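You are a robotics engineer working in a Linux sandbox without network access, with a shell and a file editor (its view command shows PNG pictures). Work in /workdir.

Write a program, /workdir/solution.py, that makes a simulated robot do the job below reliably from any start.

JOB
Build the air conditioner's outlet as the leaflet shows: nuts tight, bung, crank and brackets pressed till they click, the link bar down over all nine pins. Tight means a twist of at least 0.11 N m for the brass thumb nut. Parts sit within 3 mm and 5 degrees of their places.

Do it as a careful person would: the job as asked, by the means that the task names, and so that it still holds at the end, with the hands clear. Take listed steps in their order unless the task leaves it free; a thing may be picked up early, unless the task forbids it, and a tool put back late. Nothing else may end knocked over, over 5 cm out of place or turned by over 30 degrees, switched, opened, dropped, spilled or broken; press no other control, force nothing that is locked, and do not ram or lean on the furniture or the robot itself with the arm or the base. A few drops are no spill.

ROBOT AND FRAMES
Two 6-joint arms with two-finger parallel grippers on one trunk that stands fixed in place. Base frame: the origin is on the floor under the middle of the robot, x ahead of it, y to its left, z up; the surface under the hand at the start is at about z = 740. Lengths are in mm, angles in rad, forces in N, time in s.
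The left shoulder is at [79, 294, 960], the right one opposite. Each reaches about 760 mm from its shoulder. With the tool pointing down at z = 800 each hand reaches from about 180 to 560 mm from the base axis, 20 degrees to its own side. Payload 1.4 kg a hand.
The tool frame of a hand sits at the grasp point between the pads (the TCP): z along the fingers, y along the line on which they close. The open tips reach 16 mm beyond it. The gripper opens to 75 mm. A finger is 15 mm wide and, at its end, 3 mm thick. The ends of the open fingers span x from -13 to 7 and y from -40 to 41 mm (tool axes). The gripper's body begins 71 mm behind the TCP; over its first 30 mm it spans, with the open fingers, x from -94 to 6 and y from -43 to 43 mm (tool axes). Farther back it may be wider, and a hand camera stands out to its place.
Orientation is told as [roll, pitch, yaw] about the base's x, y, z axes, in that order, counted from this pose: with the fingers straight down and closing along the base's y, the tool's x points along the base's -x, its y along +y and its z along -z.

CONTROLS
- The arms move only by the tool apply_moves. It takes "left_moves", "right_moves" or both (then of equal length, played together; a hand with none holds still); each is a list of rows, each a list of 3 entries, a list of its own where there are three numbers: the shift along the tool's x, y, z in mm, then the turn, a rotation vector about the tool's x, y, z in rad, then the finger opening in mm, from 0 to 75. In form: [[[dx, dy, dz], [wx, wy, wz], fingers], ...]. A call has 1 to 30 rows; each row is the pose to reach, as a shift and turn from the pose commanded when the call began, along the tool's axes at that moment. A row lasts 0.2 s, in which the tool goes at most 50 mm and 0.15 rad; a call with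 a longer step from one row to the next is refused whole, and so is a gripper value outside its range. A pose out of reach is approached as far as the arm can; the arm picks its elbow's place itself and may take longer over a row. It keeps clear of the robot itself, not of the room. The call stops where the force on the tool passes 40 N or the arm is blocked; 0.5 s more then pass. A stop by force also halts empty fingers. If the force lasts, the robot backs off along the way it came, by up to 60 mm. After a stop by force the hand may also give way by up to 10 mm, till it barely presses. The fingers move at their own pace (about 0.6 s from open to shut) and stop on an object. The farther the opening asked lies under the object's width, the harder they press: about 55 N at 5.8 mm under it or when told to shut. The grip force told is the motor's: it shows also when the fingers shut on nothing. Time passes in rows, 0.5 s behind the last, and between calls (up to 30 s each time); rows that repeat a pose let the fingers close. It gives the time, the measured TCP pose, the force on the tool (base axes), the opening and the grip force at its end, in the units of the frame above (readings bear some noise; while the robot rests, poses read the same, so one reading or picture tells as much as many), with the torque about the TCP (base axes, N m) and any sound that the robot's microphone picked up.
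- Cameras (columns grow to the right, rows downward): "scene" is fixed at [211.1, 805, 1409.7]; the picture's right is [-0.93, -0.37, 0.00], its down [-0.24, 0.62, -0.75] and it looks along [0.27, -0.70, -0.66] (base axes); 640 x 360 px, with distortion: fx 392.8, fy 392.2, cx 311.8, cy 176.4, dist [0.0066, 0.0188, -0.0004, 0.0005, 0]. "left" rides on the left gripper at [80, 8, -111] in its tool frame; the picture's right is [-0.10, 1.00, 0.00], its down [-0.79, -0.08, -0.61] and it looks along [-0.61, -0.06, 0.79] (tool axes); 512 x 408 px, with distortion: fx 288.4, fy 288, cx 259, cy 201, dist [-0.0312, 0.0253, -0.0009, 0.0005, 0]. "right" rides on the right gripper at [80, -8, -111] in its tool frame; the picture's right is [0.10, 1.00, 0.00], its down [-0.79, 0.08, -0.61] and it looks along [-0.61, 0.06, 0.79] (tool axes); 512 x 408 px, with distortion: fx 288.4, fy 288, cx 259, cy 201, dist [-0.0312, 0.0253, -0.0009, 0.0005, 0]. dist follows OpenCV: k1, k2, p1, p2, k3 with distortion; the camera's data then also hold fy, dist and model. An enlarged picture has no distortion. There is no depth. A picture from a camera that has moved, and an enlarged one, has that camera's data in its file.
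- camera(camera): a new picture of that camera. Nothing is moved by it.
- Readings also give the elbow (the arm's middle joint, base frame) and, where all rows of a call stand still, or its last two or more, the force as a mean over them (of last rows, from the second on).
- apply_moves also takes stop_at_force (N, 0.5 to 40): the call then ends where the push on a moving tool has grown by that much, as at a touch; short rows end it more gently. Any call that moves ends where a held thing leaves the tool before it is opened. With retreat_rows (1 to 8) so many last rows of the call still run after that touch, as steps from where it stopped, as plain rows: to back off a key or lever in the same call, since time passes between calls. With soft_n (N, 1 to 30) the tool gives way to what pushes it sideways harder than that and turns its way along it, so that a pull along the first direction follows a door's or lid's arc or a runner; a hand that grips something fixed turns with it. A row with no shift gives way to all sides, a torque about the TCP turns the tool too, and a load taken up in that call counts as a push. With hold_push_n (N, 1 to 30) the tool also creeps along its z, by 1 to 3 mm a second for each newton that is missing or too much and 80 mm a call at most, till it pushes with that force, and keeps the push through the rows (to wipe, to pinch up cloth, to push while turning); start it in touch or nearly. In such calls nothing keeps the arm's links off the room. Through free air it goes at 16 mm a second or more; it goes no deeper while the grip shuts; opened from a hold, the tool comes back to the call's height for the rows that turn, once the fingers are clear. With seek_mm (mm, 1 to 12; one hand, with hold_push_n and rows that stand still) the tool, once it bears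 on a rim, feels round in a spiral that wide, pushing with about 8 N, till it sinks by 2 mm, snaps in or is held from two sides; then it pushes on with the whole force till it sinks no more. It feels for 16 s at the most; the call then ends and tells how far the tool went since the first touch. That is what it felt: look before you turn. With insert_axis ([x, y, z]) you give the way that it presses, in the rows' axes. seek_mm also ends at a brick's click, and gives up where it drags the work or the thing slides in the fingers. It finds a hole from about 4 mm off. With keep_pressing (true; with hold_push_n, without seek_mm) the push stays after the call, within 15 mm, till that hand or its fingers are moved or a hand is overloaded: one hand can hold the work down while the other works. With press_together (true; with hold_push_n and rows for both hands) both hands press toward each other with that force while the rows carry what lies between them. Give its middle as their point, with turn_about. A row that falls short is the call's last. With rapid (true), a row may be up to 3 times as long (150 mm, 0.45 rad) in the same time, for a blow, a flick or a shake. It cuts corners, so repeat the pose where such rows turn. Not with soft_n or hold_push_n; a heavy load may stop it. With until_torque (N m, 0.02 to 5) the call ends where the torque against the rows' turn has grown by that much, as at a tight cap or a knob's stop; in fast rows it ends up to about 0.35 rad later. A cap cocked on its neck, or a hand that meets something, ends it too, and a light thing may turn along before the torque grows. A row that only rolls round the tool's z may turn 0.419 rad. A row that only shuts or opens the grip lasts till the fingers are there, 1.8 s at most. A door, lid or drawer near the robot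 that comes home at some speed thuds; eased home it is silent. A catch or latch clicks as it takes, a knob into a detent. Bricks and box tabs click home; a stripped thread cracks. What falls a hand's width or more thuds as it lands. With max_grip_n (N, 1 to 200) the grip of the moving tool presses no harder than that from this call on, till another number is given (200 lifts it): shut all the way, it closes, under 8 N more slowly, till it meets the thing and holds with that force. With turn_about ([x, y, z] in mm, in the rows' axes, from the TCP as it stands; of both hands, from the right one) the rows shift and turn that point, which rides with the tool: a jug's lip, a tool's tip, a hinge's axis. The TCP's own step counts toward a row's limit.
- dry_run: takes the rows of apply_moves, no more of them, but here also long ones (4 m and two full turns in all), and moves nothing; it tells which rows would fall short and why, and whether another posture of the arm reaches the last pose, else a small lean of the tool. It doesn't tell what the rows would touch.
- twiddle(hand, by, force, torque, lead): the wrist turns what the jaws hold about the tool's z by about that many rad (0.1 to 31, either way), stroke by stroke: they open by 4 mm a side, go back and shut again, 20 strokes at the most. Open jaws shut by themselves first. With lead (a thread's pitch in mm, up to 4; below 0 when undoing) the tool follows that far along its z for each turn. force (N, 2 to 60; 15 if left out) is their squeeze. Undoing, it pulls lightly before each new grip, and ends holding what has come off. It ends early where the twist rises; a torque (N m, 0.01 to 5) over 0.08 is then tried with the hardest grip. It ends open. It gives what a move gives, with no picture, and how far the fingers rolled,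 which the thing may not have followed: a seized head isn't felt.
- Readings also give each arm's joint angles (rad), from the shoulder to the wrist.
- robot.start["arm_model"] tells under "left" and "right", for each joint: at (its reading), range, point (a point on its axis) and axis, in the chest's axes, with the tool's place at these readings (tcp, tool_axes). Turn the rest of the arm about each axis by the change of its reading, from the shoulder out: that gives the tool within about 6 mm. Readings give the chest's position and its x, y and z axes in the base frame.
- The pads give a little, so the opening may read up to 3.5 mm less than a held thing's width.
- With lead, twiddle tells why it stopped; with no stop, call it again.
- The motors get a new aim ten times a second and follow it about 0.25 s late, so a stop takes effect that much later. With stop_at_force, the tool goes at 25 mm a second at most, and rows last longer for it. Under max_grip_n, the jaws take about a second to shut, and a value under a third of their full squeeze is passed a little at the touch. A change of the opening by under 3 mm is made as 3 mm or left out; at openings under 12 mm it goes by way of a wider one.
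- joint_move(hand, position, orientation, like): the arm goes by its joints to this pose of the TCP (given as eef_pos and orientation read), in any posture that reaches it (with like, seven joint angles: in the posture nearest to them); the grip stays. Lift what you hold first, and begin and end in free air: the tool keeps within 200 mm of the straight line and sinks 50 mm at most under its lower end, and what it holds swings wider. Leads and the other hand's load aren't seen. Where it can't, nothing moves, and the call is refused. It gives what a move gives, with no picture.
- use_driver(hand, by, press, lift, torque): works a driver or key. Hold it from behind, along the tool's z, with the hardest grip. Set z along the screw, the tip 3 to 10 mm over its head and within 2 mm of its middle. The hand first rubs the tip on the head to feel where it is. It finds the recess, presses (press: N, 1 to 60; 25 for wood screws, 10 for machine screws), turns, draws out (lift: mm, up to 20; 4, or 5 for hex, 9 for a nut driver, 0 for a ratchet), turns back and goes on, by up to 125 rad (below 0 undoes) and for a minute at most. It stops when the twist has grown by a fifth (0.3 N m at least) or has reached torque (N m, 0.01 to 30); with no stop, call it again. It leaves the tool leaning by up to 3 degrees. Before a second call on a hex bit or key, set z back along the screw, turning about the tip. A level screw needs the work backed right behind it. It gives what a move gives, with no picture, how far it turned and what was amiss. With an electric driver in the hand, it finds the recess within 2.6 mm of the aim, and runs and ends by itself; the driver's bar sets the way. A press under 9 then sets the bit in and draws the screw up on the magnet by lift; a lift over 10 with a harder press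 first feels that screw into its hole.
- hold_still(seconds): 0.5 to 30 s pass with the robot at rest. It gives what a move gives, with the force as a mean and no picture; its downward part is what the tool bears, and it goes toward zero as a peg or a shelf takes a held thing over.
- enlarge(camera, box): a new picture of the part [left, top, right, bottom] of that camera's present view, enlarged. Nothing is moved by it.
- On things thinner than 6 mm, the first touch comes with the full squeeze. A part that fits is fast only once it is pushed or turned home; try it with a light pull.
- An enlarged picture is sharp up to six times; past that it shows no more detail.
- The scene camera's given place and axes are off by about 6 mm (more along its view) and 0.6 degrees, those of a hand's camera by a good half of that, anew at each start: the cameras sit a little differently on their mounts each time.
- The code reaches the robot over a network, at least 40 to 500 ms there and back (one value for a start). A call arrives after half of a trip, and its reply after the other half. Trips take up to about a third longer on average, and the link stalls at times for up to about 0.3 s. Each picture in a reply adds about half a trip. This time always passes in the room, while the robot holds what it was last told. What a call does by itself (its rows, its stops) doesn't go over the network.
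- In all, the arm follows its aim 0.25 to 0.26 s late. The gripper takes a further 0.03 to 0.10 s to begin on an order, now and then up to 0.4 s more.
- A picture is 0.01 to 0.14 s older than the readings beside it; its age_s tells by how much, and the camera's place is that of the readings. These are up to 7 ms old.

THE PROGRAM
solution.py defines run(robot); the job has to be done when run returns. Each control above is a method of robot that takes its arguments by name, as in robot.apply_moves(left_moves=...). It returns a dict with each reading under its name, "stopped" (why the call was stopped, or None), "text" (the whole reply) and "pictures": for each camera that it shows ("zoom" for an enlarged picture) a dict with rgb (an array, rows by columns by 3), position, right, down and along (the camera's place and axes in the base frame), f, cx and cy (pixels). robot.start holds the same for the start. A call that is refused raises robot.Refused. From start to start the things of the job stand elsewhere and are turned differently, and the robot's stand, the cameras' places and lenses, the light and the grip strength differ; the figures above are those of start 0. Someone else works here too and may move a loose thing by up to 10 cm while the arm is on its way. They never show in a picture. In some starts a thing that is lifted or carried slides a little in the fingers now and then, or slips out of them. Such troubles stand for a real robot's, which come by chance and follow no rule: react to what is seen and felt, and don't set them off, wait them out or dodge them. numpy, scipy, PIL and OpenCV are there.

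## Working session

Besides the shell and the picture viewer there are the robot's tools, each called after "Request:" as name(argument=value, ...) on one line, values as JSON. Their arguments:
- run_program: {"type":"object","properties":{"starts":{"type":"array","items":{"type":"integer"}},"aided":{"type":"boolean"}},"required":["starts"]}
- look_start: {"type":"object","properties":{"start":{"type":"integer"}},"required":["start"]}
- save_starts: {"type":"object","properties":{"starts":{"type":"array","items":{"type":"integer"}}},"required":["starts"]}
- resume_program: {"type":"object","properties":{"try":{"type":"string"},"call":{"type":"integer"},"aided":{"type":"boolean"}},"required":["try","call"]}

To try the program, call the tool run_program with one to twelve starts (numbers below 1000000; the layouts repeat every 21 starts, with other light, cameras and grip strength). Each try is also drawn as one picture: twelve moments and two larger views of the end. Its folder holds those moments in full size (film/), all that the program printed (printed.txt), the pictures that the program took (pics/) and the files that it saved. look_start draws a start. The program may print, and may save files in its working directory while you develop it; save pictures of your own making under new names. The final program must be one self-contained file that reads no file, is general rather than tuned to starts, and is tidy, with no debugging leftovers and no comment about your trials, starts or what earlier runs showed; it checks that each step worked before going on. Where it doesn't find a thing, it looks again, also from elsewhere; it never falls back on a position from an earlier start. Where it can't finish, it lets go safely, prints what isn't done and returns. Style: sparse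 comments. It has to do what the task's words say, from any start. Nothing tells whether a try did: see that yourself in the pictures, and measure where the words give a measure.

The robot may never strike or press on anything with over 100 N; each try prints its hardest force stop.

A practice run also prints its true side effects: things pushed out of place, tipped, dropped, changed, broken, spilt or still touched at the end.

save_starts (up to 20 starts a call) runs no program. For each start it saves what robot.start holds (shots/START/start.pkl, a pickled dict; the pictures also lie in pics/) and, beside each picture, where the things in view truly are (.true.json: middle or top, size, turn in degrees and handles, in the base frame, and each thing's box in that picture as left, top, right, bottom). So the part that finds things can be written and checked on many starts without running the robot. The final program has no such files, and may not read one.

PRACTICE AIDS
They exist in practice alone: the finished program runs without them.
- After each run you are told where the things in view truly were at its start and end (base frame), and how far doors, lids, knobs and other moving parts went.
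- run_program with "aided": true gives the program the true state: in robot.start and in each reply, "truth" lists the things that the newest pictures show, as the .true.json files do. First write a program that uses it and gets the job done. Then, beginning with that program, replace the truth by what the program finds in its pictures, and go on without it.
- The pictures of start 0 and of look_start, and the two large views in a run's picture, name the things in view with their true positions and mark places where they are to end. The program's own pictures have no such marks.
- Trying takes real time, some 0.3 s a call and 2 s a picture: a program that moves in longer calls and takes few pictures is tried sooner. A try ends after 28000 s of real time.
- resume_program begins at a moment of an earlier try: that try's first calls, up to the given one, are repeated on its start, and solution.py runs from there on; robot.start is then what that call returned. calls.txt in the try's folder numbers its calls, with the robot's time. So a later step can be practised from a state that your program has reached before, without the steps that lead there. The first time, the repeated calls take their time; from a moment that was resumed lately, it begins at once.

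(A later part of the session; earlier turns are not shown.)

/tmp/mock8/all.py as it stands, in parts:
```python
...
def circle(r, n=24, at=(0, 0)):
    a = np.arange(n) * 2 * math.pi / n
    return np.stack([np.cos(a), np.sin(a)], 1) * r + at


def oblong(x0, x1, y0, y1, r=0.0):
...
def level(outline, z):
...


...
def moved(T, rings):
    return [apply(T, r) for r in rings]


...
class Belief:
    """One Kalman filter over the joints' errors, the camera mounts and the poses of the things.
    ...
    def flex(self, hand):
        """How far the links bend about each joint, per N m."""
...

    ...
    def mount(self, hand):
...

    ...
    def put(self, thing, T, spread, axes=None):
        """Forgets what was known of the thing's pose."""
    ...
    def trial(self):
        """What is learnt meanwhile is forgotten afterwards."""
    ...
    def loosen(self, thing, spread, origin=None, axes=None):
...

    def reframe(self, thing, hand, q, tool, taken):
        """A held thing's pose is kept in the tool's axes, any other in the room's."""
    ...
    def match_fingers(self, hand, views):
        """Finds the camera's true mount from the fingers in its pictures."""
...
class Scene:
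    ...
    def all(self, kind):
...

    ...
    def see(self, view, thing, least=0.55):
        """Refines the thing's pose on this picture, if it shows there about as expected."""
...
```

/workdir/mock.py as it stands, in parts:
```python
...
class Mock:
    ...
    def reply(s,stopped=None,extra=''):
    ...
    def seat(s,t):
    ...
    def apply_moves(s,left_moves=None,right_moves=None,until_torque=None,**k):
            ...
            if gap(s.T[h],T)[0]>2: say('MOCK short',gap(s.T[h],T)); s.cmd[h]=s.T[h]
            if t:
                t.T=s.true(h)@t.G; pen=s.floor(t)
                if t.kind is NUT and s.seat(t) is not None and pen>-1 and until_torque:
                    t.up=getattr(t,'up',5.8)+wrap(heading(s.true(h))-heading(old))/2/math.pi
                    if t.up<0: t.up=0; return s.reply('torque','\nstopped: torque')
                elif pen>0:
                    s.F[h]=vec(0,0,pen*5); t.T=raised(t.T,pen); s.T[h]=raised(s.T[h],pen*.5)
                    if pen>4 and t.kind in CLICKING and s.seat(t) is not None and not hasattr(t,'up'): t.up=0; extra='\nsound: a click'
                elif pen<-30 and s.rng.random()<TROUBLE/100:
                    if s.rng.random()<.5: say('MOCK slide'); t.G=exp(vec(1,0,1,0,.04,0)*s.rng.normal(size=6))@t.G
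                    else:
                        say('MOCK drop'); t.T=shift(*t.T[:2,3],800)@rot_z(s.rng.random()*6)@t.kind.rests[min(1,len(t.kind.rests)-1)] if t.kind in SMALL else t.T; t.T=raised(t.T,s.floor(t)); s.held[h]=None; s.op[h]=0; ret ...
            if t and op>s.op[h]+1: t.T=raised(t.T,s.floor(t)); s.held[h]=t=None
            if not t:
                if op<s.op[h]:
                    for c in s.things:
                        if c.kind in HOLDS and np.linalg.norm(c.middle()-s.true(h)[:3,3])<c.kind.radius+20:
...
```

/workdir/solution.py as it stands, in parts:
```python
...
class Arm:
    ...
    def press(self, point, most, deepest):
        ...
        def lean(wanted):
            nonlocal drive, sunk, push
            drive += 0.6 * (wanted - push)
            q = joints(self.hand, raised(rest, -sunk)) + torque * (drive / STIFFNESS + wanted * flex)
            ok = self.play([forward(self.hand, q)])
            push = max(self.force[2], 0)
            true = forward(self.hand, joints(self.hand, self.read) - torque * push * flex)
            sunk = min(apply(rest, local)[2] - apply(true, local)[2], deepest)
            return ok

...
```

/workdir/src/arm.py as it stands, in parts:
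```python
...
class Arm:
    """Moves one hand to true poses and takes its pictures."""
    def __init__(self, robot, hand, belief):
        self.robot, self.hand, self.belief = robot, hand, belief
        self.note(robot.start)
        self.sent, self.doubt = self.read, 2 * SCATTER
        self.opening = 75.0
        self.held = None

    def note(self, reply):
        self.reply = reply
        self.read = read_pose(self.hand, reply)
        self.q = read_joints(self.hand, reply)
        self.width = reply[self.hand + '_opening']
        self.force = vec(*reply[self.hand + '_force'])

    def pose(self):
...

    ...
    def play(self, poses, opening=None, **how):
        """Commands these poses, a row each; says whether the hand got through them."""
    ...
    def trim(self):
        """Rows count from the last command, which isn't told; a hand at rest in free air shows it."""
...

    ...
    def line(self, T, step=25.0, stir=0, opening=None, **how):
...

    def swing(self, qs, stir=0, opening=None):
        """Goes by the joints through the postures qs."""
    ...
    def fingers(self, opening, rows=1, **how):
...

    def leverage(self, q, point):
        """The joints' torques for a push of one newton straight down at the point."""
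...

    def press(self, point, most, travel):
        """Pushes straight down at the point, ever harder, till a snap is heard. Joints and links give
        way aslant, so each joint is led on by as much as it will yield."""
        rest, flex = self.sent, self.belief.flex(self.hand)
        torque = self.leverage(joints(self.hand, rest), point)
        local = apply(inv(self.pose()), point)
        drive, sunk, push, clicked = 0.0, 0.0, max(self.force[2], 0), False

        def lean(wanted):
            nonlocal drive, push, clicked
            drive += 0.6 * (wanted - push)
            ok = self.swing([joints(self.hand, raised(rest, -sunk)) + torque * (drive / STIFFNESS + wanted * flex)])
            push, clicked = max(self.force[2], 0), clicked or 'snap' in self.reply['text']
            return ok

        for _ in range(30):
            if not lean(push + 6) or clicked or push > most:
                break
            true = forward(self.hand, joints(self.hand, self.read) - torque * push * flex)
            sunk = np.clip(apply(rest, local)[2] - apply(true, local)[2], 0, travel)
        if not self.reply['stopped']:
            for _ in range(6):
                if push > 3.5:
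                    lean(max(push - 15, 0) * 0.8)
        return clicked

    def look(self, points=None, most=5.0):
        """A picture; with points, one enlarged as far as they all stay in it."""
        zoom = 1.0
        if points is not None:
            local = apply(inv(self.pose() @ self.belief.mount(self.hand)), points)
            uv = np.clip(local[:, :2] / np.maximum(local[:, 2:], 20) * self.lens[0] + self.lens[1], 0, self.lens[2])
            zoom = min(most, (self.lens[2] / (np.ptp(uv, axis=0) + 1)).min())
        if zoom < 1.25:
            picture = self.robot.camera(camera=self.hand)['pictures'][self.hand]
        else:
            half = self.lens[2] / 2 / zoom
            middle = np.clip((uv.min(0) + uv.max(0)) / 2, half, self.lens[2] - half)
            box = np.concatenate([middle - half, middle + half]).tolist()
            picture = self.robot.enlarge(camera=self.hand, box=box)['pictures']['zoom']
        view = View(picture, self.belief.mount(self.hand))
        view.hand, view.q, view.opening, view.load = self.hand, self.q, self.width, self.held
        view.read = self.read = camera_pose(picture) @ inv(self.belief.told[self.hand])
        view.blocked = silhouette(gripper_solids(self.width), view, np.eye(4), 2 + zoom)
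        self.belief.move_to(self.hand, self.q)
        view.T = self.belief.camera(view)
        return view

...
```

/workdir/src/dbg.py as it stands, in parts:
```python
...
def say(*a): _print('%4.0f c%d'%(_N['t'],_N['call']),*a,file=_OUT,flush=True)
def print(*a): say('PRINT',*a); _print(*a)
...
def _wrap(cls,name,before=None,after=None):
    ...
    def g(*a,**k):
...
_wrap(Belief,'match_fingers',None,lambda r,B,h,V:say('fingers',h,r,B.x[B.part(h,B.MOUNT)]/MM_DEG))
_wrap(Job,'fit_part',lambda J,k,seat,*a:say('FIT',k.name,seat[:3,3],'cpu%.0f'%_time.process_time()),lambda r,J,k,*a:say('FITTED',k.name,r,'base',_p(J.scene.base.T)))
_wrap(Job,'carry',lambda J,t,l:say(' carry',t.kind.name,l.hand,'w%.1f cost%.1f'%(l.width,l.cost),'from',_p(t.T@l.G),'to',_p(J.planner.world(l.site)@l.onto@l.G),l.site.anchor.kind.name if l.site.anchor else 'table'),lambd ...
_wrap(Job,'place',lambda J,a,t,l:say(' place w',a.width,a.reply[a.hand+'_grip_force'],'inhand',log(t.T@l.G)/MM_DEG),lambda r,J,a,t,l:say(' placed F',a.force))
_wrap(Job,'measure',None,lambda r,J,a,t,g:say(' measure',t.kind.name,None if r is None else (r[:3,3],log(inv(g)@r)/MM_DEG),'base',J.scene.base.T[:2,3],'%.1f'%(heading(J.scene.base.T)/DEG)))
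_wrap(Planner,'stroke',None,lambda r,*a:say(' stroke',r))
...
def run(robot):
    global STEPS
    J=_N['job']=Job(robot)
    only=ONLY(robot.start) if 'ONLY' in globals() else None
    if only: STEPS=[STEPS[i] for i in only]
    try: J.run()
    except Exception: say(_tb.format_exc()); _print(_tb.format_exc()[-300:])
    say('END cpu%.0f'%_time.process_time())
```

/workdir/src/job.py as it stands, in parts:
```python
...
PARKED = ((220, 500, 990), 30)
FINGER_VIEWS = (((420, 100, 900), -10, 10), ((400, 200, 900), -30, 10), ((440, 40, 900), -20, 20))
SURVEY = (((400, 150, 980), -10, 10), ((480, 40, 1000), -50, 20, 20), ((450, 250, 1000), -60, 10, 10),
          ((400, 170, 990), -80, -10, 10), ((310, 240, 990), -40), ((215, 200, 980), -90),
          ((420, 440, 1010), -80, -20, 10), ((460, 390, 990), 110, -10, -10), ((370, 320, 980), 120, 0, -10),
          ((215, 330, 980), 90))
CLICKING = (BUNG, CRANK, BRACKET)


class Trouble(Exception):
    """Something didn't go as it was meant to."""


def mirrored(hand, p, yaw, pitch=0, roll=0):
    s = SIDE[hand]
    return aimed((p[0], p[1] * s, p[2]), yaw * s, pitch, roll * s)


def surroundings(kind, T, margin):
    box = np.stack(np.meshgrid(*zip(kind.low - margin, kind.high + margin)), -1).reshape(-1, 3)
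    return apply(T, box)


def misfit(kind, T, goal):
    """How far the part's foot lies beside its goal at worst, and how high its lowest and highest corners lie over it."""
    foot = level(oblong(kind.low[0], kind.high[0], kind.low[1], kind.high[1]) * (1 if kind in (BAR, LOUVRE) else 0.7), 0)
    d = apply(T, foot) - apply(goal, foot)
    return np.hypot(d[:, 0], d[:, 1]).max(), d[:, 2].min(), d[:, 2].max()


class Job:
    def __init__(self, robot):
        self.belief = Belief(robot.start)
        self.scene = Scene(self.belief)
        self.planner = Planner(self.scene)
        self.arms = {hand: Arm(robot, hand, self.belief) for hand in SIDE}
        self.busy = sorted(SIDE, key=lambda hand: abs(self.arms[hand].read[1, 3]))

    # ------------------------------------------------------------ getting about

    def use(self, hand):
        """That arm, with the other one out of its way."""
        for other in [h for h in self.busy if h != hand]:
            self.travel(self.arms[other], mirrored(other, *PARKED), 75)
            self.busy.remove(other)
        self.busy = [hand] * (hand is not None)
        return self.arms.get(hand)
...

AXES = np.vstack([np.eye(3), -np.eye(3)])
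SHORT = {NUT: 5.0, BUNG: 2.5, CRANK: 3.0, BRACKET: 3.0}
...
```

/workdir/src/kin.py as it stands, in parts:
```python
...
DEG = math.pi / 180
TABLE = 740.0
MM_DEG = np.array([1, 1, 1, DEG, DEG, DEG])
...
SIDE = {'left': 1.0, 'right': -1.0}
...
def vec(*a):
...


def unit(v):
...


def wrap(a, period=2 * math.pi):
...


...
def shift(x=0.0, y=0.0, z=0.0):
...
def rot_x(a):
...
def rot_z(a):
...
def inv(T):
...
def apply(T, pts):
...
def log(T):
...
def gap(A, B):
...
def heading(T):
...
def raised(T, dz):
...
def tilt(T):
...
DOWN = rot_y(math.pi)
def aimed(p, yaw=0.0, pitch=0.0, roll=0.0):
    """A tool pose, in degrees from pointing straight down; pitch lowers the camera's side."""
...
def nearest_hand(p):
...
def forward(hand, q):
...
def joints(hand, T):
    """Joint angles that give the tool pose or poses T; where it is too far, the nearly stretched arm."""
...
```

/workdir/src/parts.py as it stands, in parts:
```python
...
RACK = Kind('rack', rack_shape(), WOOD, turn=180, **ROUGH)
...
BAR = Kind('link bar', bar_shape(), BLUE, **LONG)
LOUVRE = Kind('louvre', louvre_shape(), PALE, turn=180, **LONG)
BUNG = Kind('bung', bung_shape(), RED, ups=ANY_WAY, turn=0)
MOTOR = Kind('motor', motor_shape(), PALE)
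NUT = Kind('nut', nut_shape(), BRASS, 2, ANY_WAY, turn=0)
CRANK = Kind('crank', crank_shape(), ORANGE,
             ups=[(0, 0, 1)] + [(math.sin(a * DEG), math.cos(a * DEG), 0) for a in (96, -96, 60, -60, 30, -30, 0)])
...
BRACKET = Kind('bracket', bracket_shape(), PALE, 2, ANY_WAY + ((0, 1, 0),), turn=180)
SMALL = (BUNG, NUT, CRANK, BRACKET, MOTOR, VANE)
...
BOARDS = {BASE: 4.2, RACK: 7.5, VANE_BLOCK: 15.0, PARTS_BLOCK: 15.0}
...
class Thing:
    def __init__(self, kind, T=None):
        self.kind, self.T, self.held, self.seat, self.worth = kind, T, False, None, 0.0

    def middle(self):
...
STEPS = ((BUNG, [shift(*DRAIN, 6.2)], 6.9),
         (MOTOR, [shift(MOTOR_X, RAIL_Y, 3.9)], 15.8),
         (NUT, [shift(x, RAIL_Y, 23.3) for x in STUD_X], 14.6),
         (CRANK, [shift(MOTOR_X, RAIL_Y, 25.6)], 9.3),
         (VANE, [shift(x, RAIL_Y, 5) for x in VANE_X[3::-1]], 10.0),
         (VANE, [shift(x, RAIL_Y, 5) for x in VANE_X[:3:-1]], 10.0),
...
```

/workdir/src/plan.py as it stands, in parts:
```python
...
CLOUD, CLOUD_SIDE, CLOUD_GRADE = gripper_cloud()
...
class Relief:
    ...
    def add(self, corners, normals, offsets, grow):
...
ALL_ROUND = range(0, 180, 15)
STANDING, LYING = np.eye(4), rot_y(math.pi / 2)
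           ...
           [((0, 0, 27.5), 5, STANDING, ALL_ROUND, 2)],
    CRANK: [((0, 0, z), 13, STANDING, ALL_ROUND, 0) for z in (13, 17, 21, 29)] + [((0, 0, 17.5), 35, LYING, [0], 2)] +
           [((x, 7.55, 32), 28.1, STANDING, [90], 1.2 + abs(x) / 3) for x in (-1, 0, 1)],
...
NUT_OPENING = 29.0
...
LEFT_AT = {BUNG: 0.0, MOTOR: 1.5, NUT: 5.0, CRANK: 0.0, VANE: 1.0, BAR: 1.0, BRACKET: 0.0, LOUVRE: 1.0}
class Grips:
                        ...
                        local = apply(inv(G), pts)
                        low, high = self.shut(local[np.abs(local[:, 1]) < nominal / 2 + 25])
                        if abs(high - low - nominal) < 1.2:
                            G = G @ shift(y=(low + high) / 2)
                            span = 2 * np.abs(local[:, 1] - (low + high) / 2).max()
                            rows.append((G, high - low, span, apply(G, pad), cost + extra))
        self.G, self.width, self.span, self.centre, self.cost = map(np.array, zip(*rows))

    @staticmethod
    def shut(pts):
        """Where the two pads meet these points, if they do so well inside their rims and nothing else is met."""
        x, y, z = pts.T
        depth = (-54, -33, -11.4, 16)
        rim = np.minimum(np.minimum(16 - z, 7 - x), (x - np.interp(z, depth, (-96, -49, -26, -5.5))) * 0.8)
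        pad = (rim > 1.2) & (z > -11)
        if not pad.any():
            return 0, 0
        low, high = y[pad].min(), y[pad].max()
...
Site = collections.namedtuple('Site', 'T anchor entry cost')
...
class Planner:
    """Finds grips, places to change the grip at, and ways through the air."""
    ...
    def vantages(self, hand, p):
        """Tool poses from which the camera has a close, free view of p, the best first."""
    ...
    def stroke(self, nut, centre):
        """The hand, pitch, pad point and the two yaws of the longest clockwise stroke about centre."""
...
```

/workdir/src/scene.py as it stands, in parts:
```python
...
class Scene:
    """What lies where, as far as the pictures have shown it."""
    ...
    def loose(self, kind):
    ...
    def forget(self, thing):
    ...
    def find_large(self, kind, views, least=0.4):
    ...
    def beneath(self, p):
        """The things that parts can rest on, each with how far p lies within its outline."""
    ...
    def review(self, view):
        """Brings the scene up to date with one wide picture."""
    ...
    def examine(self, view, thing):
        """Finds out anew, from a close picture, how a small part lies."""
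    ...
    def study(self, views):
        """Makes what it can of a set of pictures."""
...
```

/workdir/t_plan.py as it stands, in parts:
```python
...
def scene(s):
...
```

```bash
cd /workdir && python - <<'P'
def sub(f,a,b,n=1):
    s=open(f).read(); assert s.count(a)>=1,(f,a); open(f,'w').write(s.replace(a,b,n))
sub('src/plan.py',"13, STANDING, ALL_ROUND, 0) for z in (13, 17, 21, 29)]","13, STANDING, (0, 30, 60, 84, 96, 120, 150), 0) for z in (13, 17, 21, 29)]")
sub('src/parts.py',"        self.kind, self.T, self.held, self.seat, self.worth = kind, T, False, None, 0.0","        self.kind, self.T, self.worth = kind, T, 0.0\n        self.held = self.lodged = self.fast = False\n        self.seat = None")
sub('src/arm.py',"        self.robot, self.hand, self.belief = robot, hand, belief\n","        self.robot, self.hand, self.belief = robot, hand, belief\n        self.clicked = False\n")
sub('src/arm.py',"        self.reply = reply\n","        self.reply = reply\n        self.clicked |= 'snap' in reply['text']\n")
sub('src/arm.py',"drive, sunk, push, clicked = 0.0, 0.0, max(self.force[2], 0), False","drive, sunk, push = 0.0, 0.0, max(self.force[2], 0)")
sub('src/arm.py',"nonlocal drive, push, clicked","nonlocal drive, push")
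sub('src/arm.py',"push, clicked = max(self.force[2], 0), clicked or 'snap' in self.reply['text']","push = max(self.force[2], 0)")
sub('src/arm.py',"if not lean(push + 6) or clicked or push > most:","if self.clicked or push > most or not lean(push + 6):")
sub('src/arm.py',"        return clicked\n","")
sub('src/arm.py',"    def look(self","""    def sees(self, p):
        local = apply(inv(self.pose() @ self.belief.mount(self.hand)), p)
        return 60 < local[2] < 260 and (np.abs(local[:2]) < vec(0.65, 0.5) * local[2]).all()

    def look(self""")
s=open('src/job.py').read()
a=s.index("CLICKING = "); 
head=s[:a]
body='''CLICKING = (BUNG, CRANK, BRACKET)
SNAP_TRAVEL = 3.0
NUDGES = ((0, 0), (0, 0), (0.7, 0), (-0.7, 0), (0, 0.7), (0, -0.7), (0, 0), (0.9, 0.9), (-0.9, -0.9), (0.9, -0.9), (-0.9, 0.9))
AXES = np.vstack([np.eye(3), -np.eye(3)])
Task = collections.namedtuple('Task', 'kind seat entry')
TASKS = [Task(kind, seat, entry) for kind, seats, entry in STEPS for seat in seats]


class Trouble(Exception):
    """Something didn't go as it was meant to."""


def mirrored(hand, p, yaw, pitch=0, roll=0):
    s = SIDE[hand]
    return aimed((p[0], p[1] * s, p[2]), yaw * s, pitch, roll * s)


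def surroundings(kind, T, margin):
    box = np.stack(np.meshgrid(*zip(kind.low - margin, kind.high + margin)), -1).reshape(-1, 3)
    return apply(T, box)


def misfit(kind, T, goal):
    """How far the part's foot lies beside its goal and over it, each at worst."""
    foot = level(oblong(kind.low[0], kind.high[0], kind.low[1], kind.high[1]) * (1 if kind in (BAR, LOUVRE) else 0.5), 0)
    d = apply(T, foot) - apply(goal, foot)
    return np.hypot(d[:, 0], d[:, 1]).max(), d[:, 2].max()


def in_place(kind, T, seat):
    d = inv(seat) @ T
    yaw = wrap(heading(d) / DEG, kind.turn) if kind.turn else 0
    beside, over = misfit(kind, d, rot_z(heading(d) - yaw * DEG))
    return beside < 2.7 and over < 2.5 + LEFT_AT[NUT] * (kind is NUT) and abs(yaw) < 4 and tilt(d) < 4.5 * DEG


class Job:
    def __init__(self, robot):
        self.belief = Belief(robot.start)
        self.scene = Scene(self.belief)
        self.planner = Planner(self.scene)
        self.arms = {hand: Arm(robot, hand, self.belief) for hand in SIDE}
        self.busy = sorted(SIDE, key=lambda hand: abs(self.arms[hand].read[1, 3]))

    # ------------------------------------------------------------ getting about

    def use(self, hand):
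        """That arm, with the other one out of its way."""
        for other in [h for h in self.busy if h != hand]:
            self.travel(self.arms[other], mirrored(other, *PARKED), 75)
            self.busy.remove(other)
        self.busy = [hand] * (hand is not None)
        return self.arms.get(hand)

    def travel(self, arm, T, opening=None):
        for _ in range(3):
            way = self.planner.way(arm, T, opening or 0)
            if arm.swing(way[:-1]) and arm.swing(way[-1:], 4, opening):
                return arm.trim()
            if arm.held:
                self.check_load(arm)
        raise Trouble('the arm was stopped on its way')

    def go(self, arm, T, step, stir=0, **how):
        if not arm.line(T, step, stir, **how):
            if arm.held:
                self.check_load(arm)
            raise Trouble('the arm was stopped')

    def hover(self, arm, T, step=6, **how):
        self.go(arm, T, step, 6, **how)
        if arm.force[2] < 4:
            arm.trim()

    def hit(self, arm, T):
        """Brings the tool to T, and rather a little too low than too high."""
        lower = 0.0
        for _ in range(4):
            miss = (arm.pose() - T)[:3, 3]
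            if np.hypot(*miss[:2]) < 0.9 and -1.5 < miss[2] < 0.4 + lower / 2:
                return
            lower = np.clip(lower + 0.6 * miss[2], 0, 1.5)
            self.go(arm, raised(T, -lower), 2, 5)

    # ------------------------------------------------------------ looking

    def calibrate(self, arm):
        for view in FINGER_VIEWS:
            self.travel(arm, mirrored(arm.hand, *view), 75)
            views = [arm.look()] + [arm.look(apply(arm.pose(), [(0, y, 4)]), 4) for y in (-38, 38)]
            if self.belief.match_fingers(arm.hand, views):
                return
        raise Trouble('the fingers do not show in their camera')

    def survey(self, first=False):
        views = []
        for hand in sorted(SIDE, key=lambda h: h not in self.busy):
            arm = self.use(hand)
            if first:
                self.calibrate(arm)
            for view in SURVEY:
                self.travel(arm, mirrored(hand, *view), 75)
                views.append(arm.look())
        self.scene.study(views)
        if self.scene.base is None:
            raise Trouble('the base was not found')

    def approach(self, hand, p, which=0):
        """Brings a camera, if it can be that hand's, close to p."""
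        for hand in sorted(SIDE, key=lambda h: h != hand):
            Ts = self.planner.vantages(hand, p)
            if len(Ts):
                arm = self.use(hand)
                self.travel(arm, Ts[min(which * 7, len(Ts) - 1)], 75)
                return arm
        raise Trouble('no camera gets near enough')

    def sight(self, arm, board):
        """Makes sure of where the base or a block lies, which a touch or a passer-by may have moved."""
        view = arm.look()
        for spread in ((1.5, 1.5, 0, 0, 0, 0.5), (8, 8, 0, 0, 0, 3)):
            self.belief.loosen(board, spread)
            if self.scene.see(view, board, 0.65).good:
                return
        back = arm.pose()
        for view in SURVEY[:4]:
            self.travel(arm, mirrored(arm.hand, *view))
            view = arm.look()
            if self.scene.find_large(board.kind, [view], 0.6) and self.scene.see(view, board, 0.65).good:
                break
        raise Trouble('the %s does not lie as it did' % board.kind.name)

    def inspect(self, thing, hand):
        """Makes sure where and how a loose part lies."""
        kind = thing.kind
        for which in range(2):
            arm = self.approach(hand, thing.middle(), which)
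            view = arm.look()
            self.scene.review(view)
            if thing not in self.scene.things:
                break
            if kind in SMALL:
                view = arm.look(thing.middle() + (kind.radius + 18) * AXES, 4)
            if thing.lodged or kind not in SMALL:
                self.belief.loosen(thing, (3, 3, 1, 1, 1, 4) if kind in SMALL else (4, 4, 1, 0.5, 0.3, 1))
                if self.scene.see(view, thing, 0.7).good:
                    return
            if kind in SMALL and self.scene.examine(view, thing):
                return
        self.scene.mistaken.append((kind, thing.middle()))
        self.scene.forget(thing)
        raise Trouble('the %s is not where it seemed to be' % kind.name)

    def search(self, kind, near):
        """Looks for a missing part, first around the given places."""
        for p in near:
            if not self.scene.loose(kind):
                view = self.approach(nearest_hand(p), p, 3).look()
                self.scene.review(view)
                if kind not in SMALL:
                    self.scene.find_large(kind, [view], 0.7)
        if not self.scene.loose(kind):
            self.survey()

    def check_load(self, arm, view=None):
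        """Sees how the part sits in the fingers now."""
        thing = arm.held
        view = view or arm.look(surroundings(thing.kind, arm.pose() @ thing.T, 8))
        for spread in ((0.15, 0.05, 0.15, 0.1, 0.4, 0.1), (3, 0.3, 3, 1, 8, 1)):
            self.belief.loosen(thing, spread, np.zeros(3))
            found = self.scene.see(view, thing, 0.6)
            if found.good:
                return
        if abs(arm.width - arm.grip_width) > 0.8 or found.score < 0.35:
            raise Trouble('the %s has left the fingers' % thing.kind.name)

    def read_seat(self, arm, thing, guess):
        """Where the part sits on the base as this camera sees it, or None if it doesn't show there."""
        base, kind = self.scene.base, thing.kind
        self.sight(arm, base)
        view = arm.look(surroundings(kind, base.T @ guess, 16), 4)
        self.scene.see(view, base, 0.6)
        spread = (1.5, 1.5, 3, 1.5, 1.5, 4 if kind.turn else 0.1) if kind in SMALL else (1.5, 1.5, 3, 2, 0.8, 0.4)
        self.belief.put(thing, base.T @ guess, spread, base.T)
        return inv(base.T) @ thing.T if self.scene.see(view, thing, 0.65).good else None

    def measure(self, hand, thing, guess):
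        p = apply(self.scene.base.T @ guess, thing.kind.middle)
        for which in range(-1 if hand in self.busy and self.arms[hand].sees(p) else 0, 2):
            sits = self.read_seat(self.arms[hand] if which < 0 else self.approach(hand, p, which), thing, guess)
            if sits is not None:
                return sits

    # ------------------------------------------------------------ picking and placing

    def pick(self, arm, thing, leg):
        kind, grip = thing.kind, thing.T @ leg.G
        opening = self.planner.opening(thing, grip, leg.first_clear)
        clear = apply(thing.T, kind.shape.corners)[:, 2].max() - apply(grip, CLOUD)[:, 2].min() + 5
        self.travel(arm, raised(grip, clear + 25), min(leg.width + 40, 75))
        for rise in (clear, 0):
            found = self.scene.see(arm.look(surroundings(kind, thing.T, 15), 4), thing)
            if found.shown and not found.good:
                raise Trouble('the %s does not lie as it did' % kind.name)
            if rise:
                self.hover(arm, raised(thing.T @ leg.G, rise), 12, opening=opening)
        self.go(arm, thing.T @ leg.G, 5, 6)
        self.scene.see(arm.look(surroundings(kind, thing.T, 8)), thing)
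        self.hit(arm, thing.T @ leg.G)
        self.belief.reframe(thing, arm.hand, arm.q, arm.pose(), True)
        arm.held, thing.lodged = thing, False
        arm.fingers(0, max_grip_n=200)
        arm.grip_width = arm.width
        centre = apply(thing.T, leg.centre)
        thing.T = shift(y=-centre[1]) @ thing.T
        self.belief.loosen(thing, (0.4, 0.2, 0.4, 1, 2, 1.5), centre)
        if not -3.6 < arm.width - leg.width < 1.5:
            raise Trouble('the fingers did not close on the %s' % kind.name)
        start = arm.pose()
        self.go(arm, raised(start, 14), 3.5)
        self.go(arm, raised(start, 40), 13, 2)
        self.check_load(arm)

    def release(self, arm, clear):
        thing, T = arm.held, arm.pose()
        self.belief.reframe(thing, arm.hand, arm.q, T, False)
        self.belief.loosen(thing, (1, 1, 2, 2, 2, 2 * bool(thing.kind.turn)))
        arm.held = None
        arm.fingers(self.planner.opening(thing, T, clear), 2)
        arm.line(raised(T, 35), 7, 2)

    def watch(self, arm, anchor, goal):
        """One picture of the held part together with where it is to go."""
        thing = arm.held
        view = arm.look(np.vstack([surroundings(thing.kind, T, 14) for T in (arm.pose() @ thing.T, goal)]), 3.5)
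        if anchor:
            self.scene.see(view, anchor, 0.6)
        self.check_load(arm, view)

    def place(self, arm, site, onto):
        """Lowers the held part onto the site, or into it."""
        thing, kind, entry = arm.held, arm.held.kind, site.entry
        seated = site.anchor is self.scene.base
        last = SNAP_TRAVEL if seated and kind in CLICKING else LEFT_AT[kind] - 0.7 if seated else 0.3

        def goal(rise=0.0, nudge=(0, 0), roll=0.0):
            return self.planner.world(site) @ shift(*nudge, rise) @ rot_x(roll * DEG) @ onto

        def aim(*how):
            return goal(*how) @ inv(thing.T)

        def is_in():
            with self.belief.trial():
                self.belief.loosen(site.anchor, (2, 2, 3, 1, 1, 1), goal()[:3, 3])
                self.watch(arm, site.anchor, goal())
                return misfit(kind, arm.pose() @ thing.T, goal())[1] < entry - 2.2

        self.travel(arm, raised(aim(), entry + 25))
        if site.anchor:
            self.sight(arm, site.anchor)
        self.watch(arm, site.anchor, goal())
        if not entry:
            self.hover(arm, raised(aim(), 4), 8)
            return arm.line(raised(aim(), -0.7), 1.5, 3)
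        for nudge in NUDGES:
            # The louvre's stubs are square: it goes in one edge first, and is slid against that side of the slots.
            start, roll = (np.add(nudge, (0, 1.3)), 8.0) if kind is LOUVRE else (nudge, 0.0)
            for _ in range(3):
                self.hover(arm, aim(entry + 3, start, roll))
                self.watch(arm, site.anchor, goal())
                if misfit(kind, arm.pose() @ thing.T, goal(entry + 3, start, roll))[0] < (0.7 if kind in SMALL else 1.2):
                    break
            arm.line(aim(entry - 4, start, roll), 1.5, 3)
            if kind is LOUVRE:
                arm.line(aim(entry - 4.5, (0, -2), roll), 0.7)
                arm.line(aim(entry - 7, (0, -0.5), roll / 2), 1, 3)
            done = is_in()
            if not done:
                arm.play([arm.aim(aim(entry - 4.5 - i / 4, xy + nudge, roll / 2)) for i, xy in enumerate([*circle(1.2, 8), 0, 0, 0] * vec(1))])
                done = is_in()
            if done:
                return arm.line(aim(last), 2, 3)
            self.go(arm, aim(entry + 6), 3, 1)
            self.sight(arm, site.anchor)
        raise Trouble('the %s does not go in' % kind.name)

    def carry(self, thing, leg):
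        """One pick and place. A part that can't be placed goes back to where it was."""
        arm, home = self.use(leg.hand), self.planner.home(thing)
        clear = leg.first_clear
        try:
            self.pick(arm, thing, leg)
            try:
                arm.clicked = False
                self.place(arm, leg.site, leg.onto)
            except Trouble:
                self.check_load(arm)
                self.place(arm, home, np.eye(4))
                raise
            clear, thing.lodged = leg.last_clear, leg.site.entry > 0
            if thing.kind in CLICKING and leg.site.anchor is self.scene.base:
                arm.press((arm.pose() @ thing.T)[:3, 3], 45, SNAP_TRAVEL + 1)
                thing.fast = arm.clicked
        finally:
            if arm.held:
                self.release(arm, clear)

    # ------------------------------------------------------------ nuts

    def tighten(self, nut, seat):
        base = self.scene.base
        plan = self.planner.stroke(nut, apply(base.T @ seat, (0, 0, 9.8)))
        if plan is None:
            raise Trouble('there is no room to turn the nut')
        hand, pitch, pad, first, last = plan
        arm, height = self.use(hand), (nut.seat - seat)[2, 3]

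        def stud():
            return apply(base.T @ seat, (0, 0, 0))[:2]

        def grip(yaw, at, lower=0.0):
            return aimed((*at, TABLE + seat[2, 3] + height + 9.8 - lower), yaw, pitch) @ pose(-pad)

        def sweep(a, b, step):
            return np.linspace(a, b, math.ceil(abs(a - b) / step) + 1)[1:]

        def sight():
            nonlocal height
            sits = self.read_seat(arm, nut, raised(seat, height))
            self.belief.forget(nut)
            if sits is not None:
                height = (sits - seat)[2, 3]
            nut.seat = raised(seat, height)

        self.travel(arm, raised(grip(first, stud()), 25), NUT_OPENING)
        sight()
        turned = 0.0
        while turned < 3600:
            self.hover(arm, grip(first, stud()), 5)
            sight()
            self.hit(arm, grip(first, stud()))
            arm.fingers(0, max_grip_n=20)
            at = stud()
            free = arm.play([arm.aim(grip(yaw, at, (first - yaw) / 360)) for yaw in sweep(first, last, 7)], until_torque=0.09)
            now = first - wrap(first - heading(arm.pose() @ DOWN) / DEG - 90, 360) - 90
            turned += first - now
            if not free and height < 1.8:
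                arm.fingers(0, max_grip_n=200)
                rows = [joints(hand, arm.aim(grip(yaw, at))) for yaw in sweep(now, max(now - 60, last), 2.5)]
                point = vec(*at, TABLE + seat[2, 3])
                rows = [forward(hand, q + 12 * min(i / 3, 1) * arm.leverage(q, point) * self.belief.flex(hand)) for i, q in enumerate(rows)]
                if rows and not arm.play(rows, until_torque=0.2):
                    arm.fingers(NUT_OPENING, 2, max_grip_n=200)
                    arm.line(raised(arm.pose(), 30), 8, 2)
                    sight()
                    nut.fast = True
                    return
                now = max(now - 60, last)
            height -= (first - now) / 360
            arm.fingers(NUT_OPENING)
            arm.play([arm.aim(grip(yaw, stud())) for yaw in sweep(now, first, 8)])
        raise Trouble('the nut does not come tight')

    # ------------------------------------------------------------ steps

    def occupant(self, task):
        return next((t for t in self.scene.all(task.kind) if t.seat is not None and gap(t.seat, task.seat)[0] < 12), None)

    def done(self, task):
        thing = self.occupant(task)
        return thing is not None and (thing.fast or task.kind not in CLICKING + (NUT,))

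    def target(self, task):
        """The task's seat; the crank's follows the motor, which has some play on its studs."""
        if task.kind is CRANK and self.scene.all(MOTOR)[0].seat is not None:
            motor = self.scene.all(MOTOR)[0]
            self.settle(nearest_hand(motor.middle()), motor, motor.seat, motor.seat)
            return shift(*motor.seat[:2, 3], task.seat[2, 3])
        return task.seat

    def settle(self, hand, thing, guess, seat):
        """Measures a part on the base, and counts it as fitted or as loose."""
        sits = self.measure(hand, thing, guess)
        thing.seat = sits if sits is not None and in_place(thing.kind, sits, seat) else None
        if thing.seat is None and (thing.fast or thing.kind is MOTOR and any(n.fast for n in self.scene.all(NUT))):
            thing.seat = guess if sits is None else sits
        if thing.seat is None:
            raise Trouble('the %s does not sit in its place' % thing.kind.name)
        self.belief.forget(thing)

    def choose(self, kind, goal):
        """The loose part that is easiest to bring there, and a hand to look at it."""
        options = []
        for thing in self.scene.loose(kind):
            leg = self.planner.leg(thing, goal, detours=False)
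            far = gap(thing.T, self.planner.world(goal))[0]
            options.append(((leg.cost if leg else 50) + far / 500, thing, leg.hand if leg else nearest_hand(thing.middle())))
        return min(options, key=lambda o: o[0])[1:]

    def fit(self, task):
        kind, thing, near = task.kind, None, []
        goal = Site(self.target(task), self.scene.base, task.entry, 0)
        spare = [t.seat for t in TASKS if t.kind is kind and t is not task and not self.occupant(t)]
        for _ in range(12):
            try:
                if kind is NUT and self.occupant(task):
                    self.tighten(self.occupant(task), task.seat)
                if self.done(task):
                    return True
                if thing not in self.scene.things:
                    self.search(kind, near)
                    if not self.scene.loose(kind):
                        break
                    thing, hand = self.choose(kind, goal)
                near = [thing.middle()]
                self.inspect(thing, hand)
                leg = self.planner.leg(thing, goal, spare)
                if leg is None:
                    raise Trouble('no grip reaches the %s and its place' % kind.name)
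                hand = leg.hand
                try:
                    self.carry(thing, leg)
                finally:
                    near.insert(0, vec(*thing.middle()[:2], TABLE))
                if leg.site is goal:
                    self.settle(hand, thing, raised(goal.T @ leg.onto, LEFT_AT[NUT] * (kind is NUT)), task.seat)
                    if kind in CLICKING and not thing.fast:
                        thing.seat = None
                        self.belief.put(thing, thing.T, (1, 1, 1, 1, 1, 1))
                        raise Trouble('the %s has not clicked' % kind.name)
            except Trouble as trouble:
                print('again:', trouble)
        return self.done(task)

    def run(self):
        self.use(None)
        self.survey(True)
        for task in TASKS:
            if not self.fit(task):
                print('not done:', task.kind.name)
        self.use(None)


def run(robot):
    Job(robot).run()
'''
body=body.replace("enumerate([*circle(1.2, 8), 0, 0, 0] * vec(1))","enumerate(SWIRL)").replace("AXES = np.vstack","SWIRL = np.vstack([circle(1.2, 8), np.zeros((3, 2))])\nAXES = np.vstack").replace("        back = arm.pose()\n","")
open('src/job.py','w').write(head+body)
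sub('src/plan.py',"    @staticmethod\n    def world(site)","""    def home(self, thing):
        \"\"\"The site at which the part lies now.\"\"\"
        board = next((t for t, inside in self.scene.beneath(thing.middle()) if inside > 0), None)
        if board is None or board.kind is RACK:
            return Site(thing.T, None, 0, 0)
        depth = TABLE + BOARDS[board.kind] - apply(thing.T, thing.kind.shape.corners)[:, 2].min()
        return Site(inv(board.T) @ thing.T, board, depth * (depth > 5 and thing.T[2, 2] > 0.98), 0)

    @staticmethod
    def world(site)""")
s=open('src/dbg.py').read()
s=s.replace("_wrap(Job,'fit_part',lambda J,k,seat,*a:say('FIT',k.name,seat[:3,3],'cpu%.0f'%_time.process_time()),lambda r,J,k,*a:say('FITTED',k.name,r,","_wrap(Job,'fit',lambda J,t:say('FIT',t.kind.name,t.seat[:3,3],'cpu%.0f'%_time.process_time()),lambda r,J,t:say('FITTED',t.kind.name,r,")
s=s.replace(",lambda r,*a:say(' clicked',r) if r else 0)",")")
s=s.replace("lambda J,a,t,l:say(' place w',a.width,a.reply[a.hand+'_grip_force'],'inhand',log(t.T@l.G)/MM_DEG),lambda r,J,a,t,l:say(' placed F',a.force))","lambda J,a,s,o:say(' place w',a.width,a.reply[a.hand+'_grip_force']),lambda r,J,a,s,o:say(' placed F',a.force))\n_wrap(Job,'pick',None,lambda r,J,a,t,l:say(' picked inhand',log(t.T@l.G)/MM_DEG))\n_wrap(Arm,'trim',lambda a:say('      trim',(a.read-a.sent)[:3,3],'%.1f'%(gap(a.read,a.sent)[1]/DEG)))")
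s=s.replace("_wrap(Job,'measure',None,lambda r,J,a,t,g:say(' measure',t.kind.name,None if r is None else (r[:3,3],log(inv(g)@r)/MM_DEG),","_wrap(Job,'read_seat',None,lambda r,J,a,t,g:say(' measure',t.kind.name,*([None] if r is None else (r[:3,3],Rotation.from_matrix(r[:3,:3]).as_euler('zyx',True)[::-1])),'ray',unit(apply(inv(J.scene.base.T)@a.pose(),(80,0,-111))-g[:3,3])*10,")
s=s.replace("    global STEPS\n","    global TASKS\n").replace("if only: STEPS=[STEPS[i] for i in only]","if only: TASKS=[Task(k,z,e) for k,zs,e in [STEPS[i] for i in only] for z in zs]")
open('src/dbg.py','w').write(s)
sub('mock.py','\\nsound: a click','\\nheard: snap')
P
(timeout 900 python mock.py 18 "[0,1,2,3]" > /tmp/m1.txt 2>&1 &  timeout 900 python mock.py 1 "[4,6,7,8]" > /tmp/m2.txt 2>&1; wait); tail -5 /tmp/m1.txt /tmp/m2.txt;  grep -E "FIT|carry|PRINT|MOCK|Error|line " /tmp/mock18/out.txt /tmp/mock1/out.txt -h | cut -c1-150
```

```text
  File "all.py", line 2299, in run
  File "all.py", line 2226, in run
  File "all.py", line 1890, in survey
  File "all.py", line 1880, in calibrate
  File "all.py", line 2248, in g
  File "all.py", line 996, in look
  File "/workdir/mock.py", line 76, in camera
  File "/workdir/mock.py", line 107, in render
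TypeError: 'Shape' object is not iterable
  File "all.py", line 2299, in run
  File "all.py", line 2226, in run
  File "all.py", line 1890, in survey
  File "all.py", line 1880, in calibrate
  File "all.py", line 2248, in g
  File "all.py", line 996, in look
  File "/workdir/mock.py", line 76, in camera
  File "/workdir/mock.py", line 107, in render
TypeError: 'Shape' object is not iterabletail: option used in invalid context -- 5
```

```bash
cd /workdir && ls && wc -l src/*.py
```

```text
build.sh
cal.py
cal1.pkl
cal2.py
cal3.py
cal4.py
cover.py
dev.py
finger.pkl
m_base.py
m_base2.py
m_finger.py
m_finger2.py
m_more.py
m_more2.py
m_more3.py
m_parts.py
mk.sh
mock.py
mont.py
obs.pkl
off.py
pics
runs
shots
solution.py
src
start0
t_a4.py
t_belief.py
t_col.py
t_plan.py
t_prior.py
t_prior2.py
t_prior3.py
t_scene.py
t_why.py
truth.py
v
   148 src/arm.py
   203 src/belief.py
    67 src/dbg.py
   455 src/job.py
   167 src/kin.py
   179 src/parts.py
   397 src/plan.py
   369 src/scene.py
   316 src/see.py
    29 src/x0.py
    24 src/x1.py
    18 src/x10.py
    53 src/x11.py
    17 src/x2.py
    37 src/x3.py
    17 src/x4.py
    24 src/x5.py
    15 src/x6.py
    24 src/x7.py
    22 src/x8.py
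    41 src/x9.py
    46 src/xl.py
    73 src/xs.py
  2741 total
```

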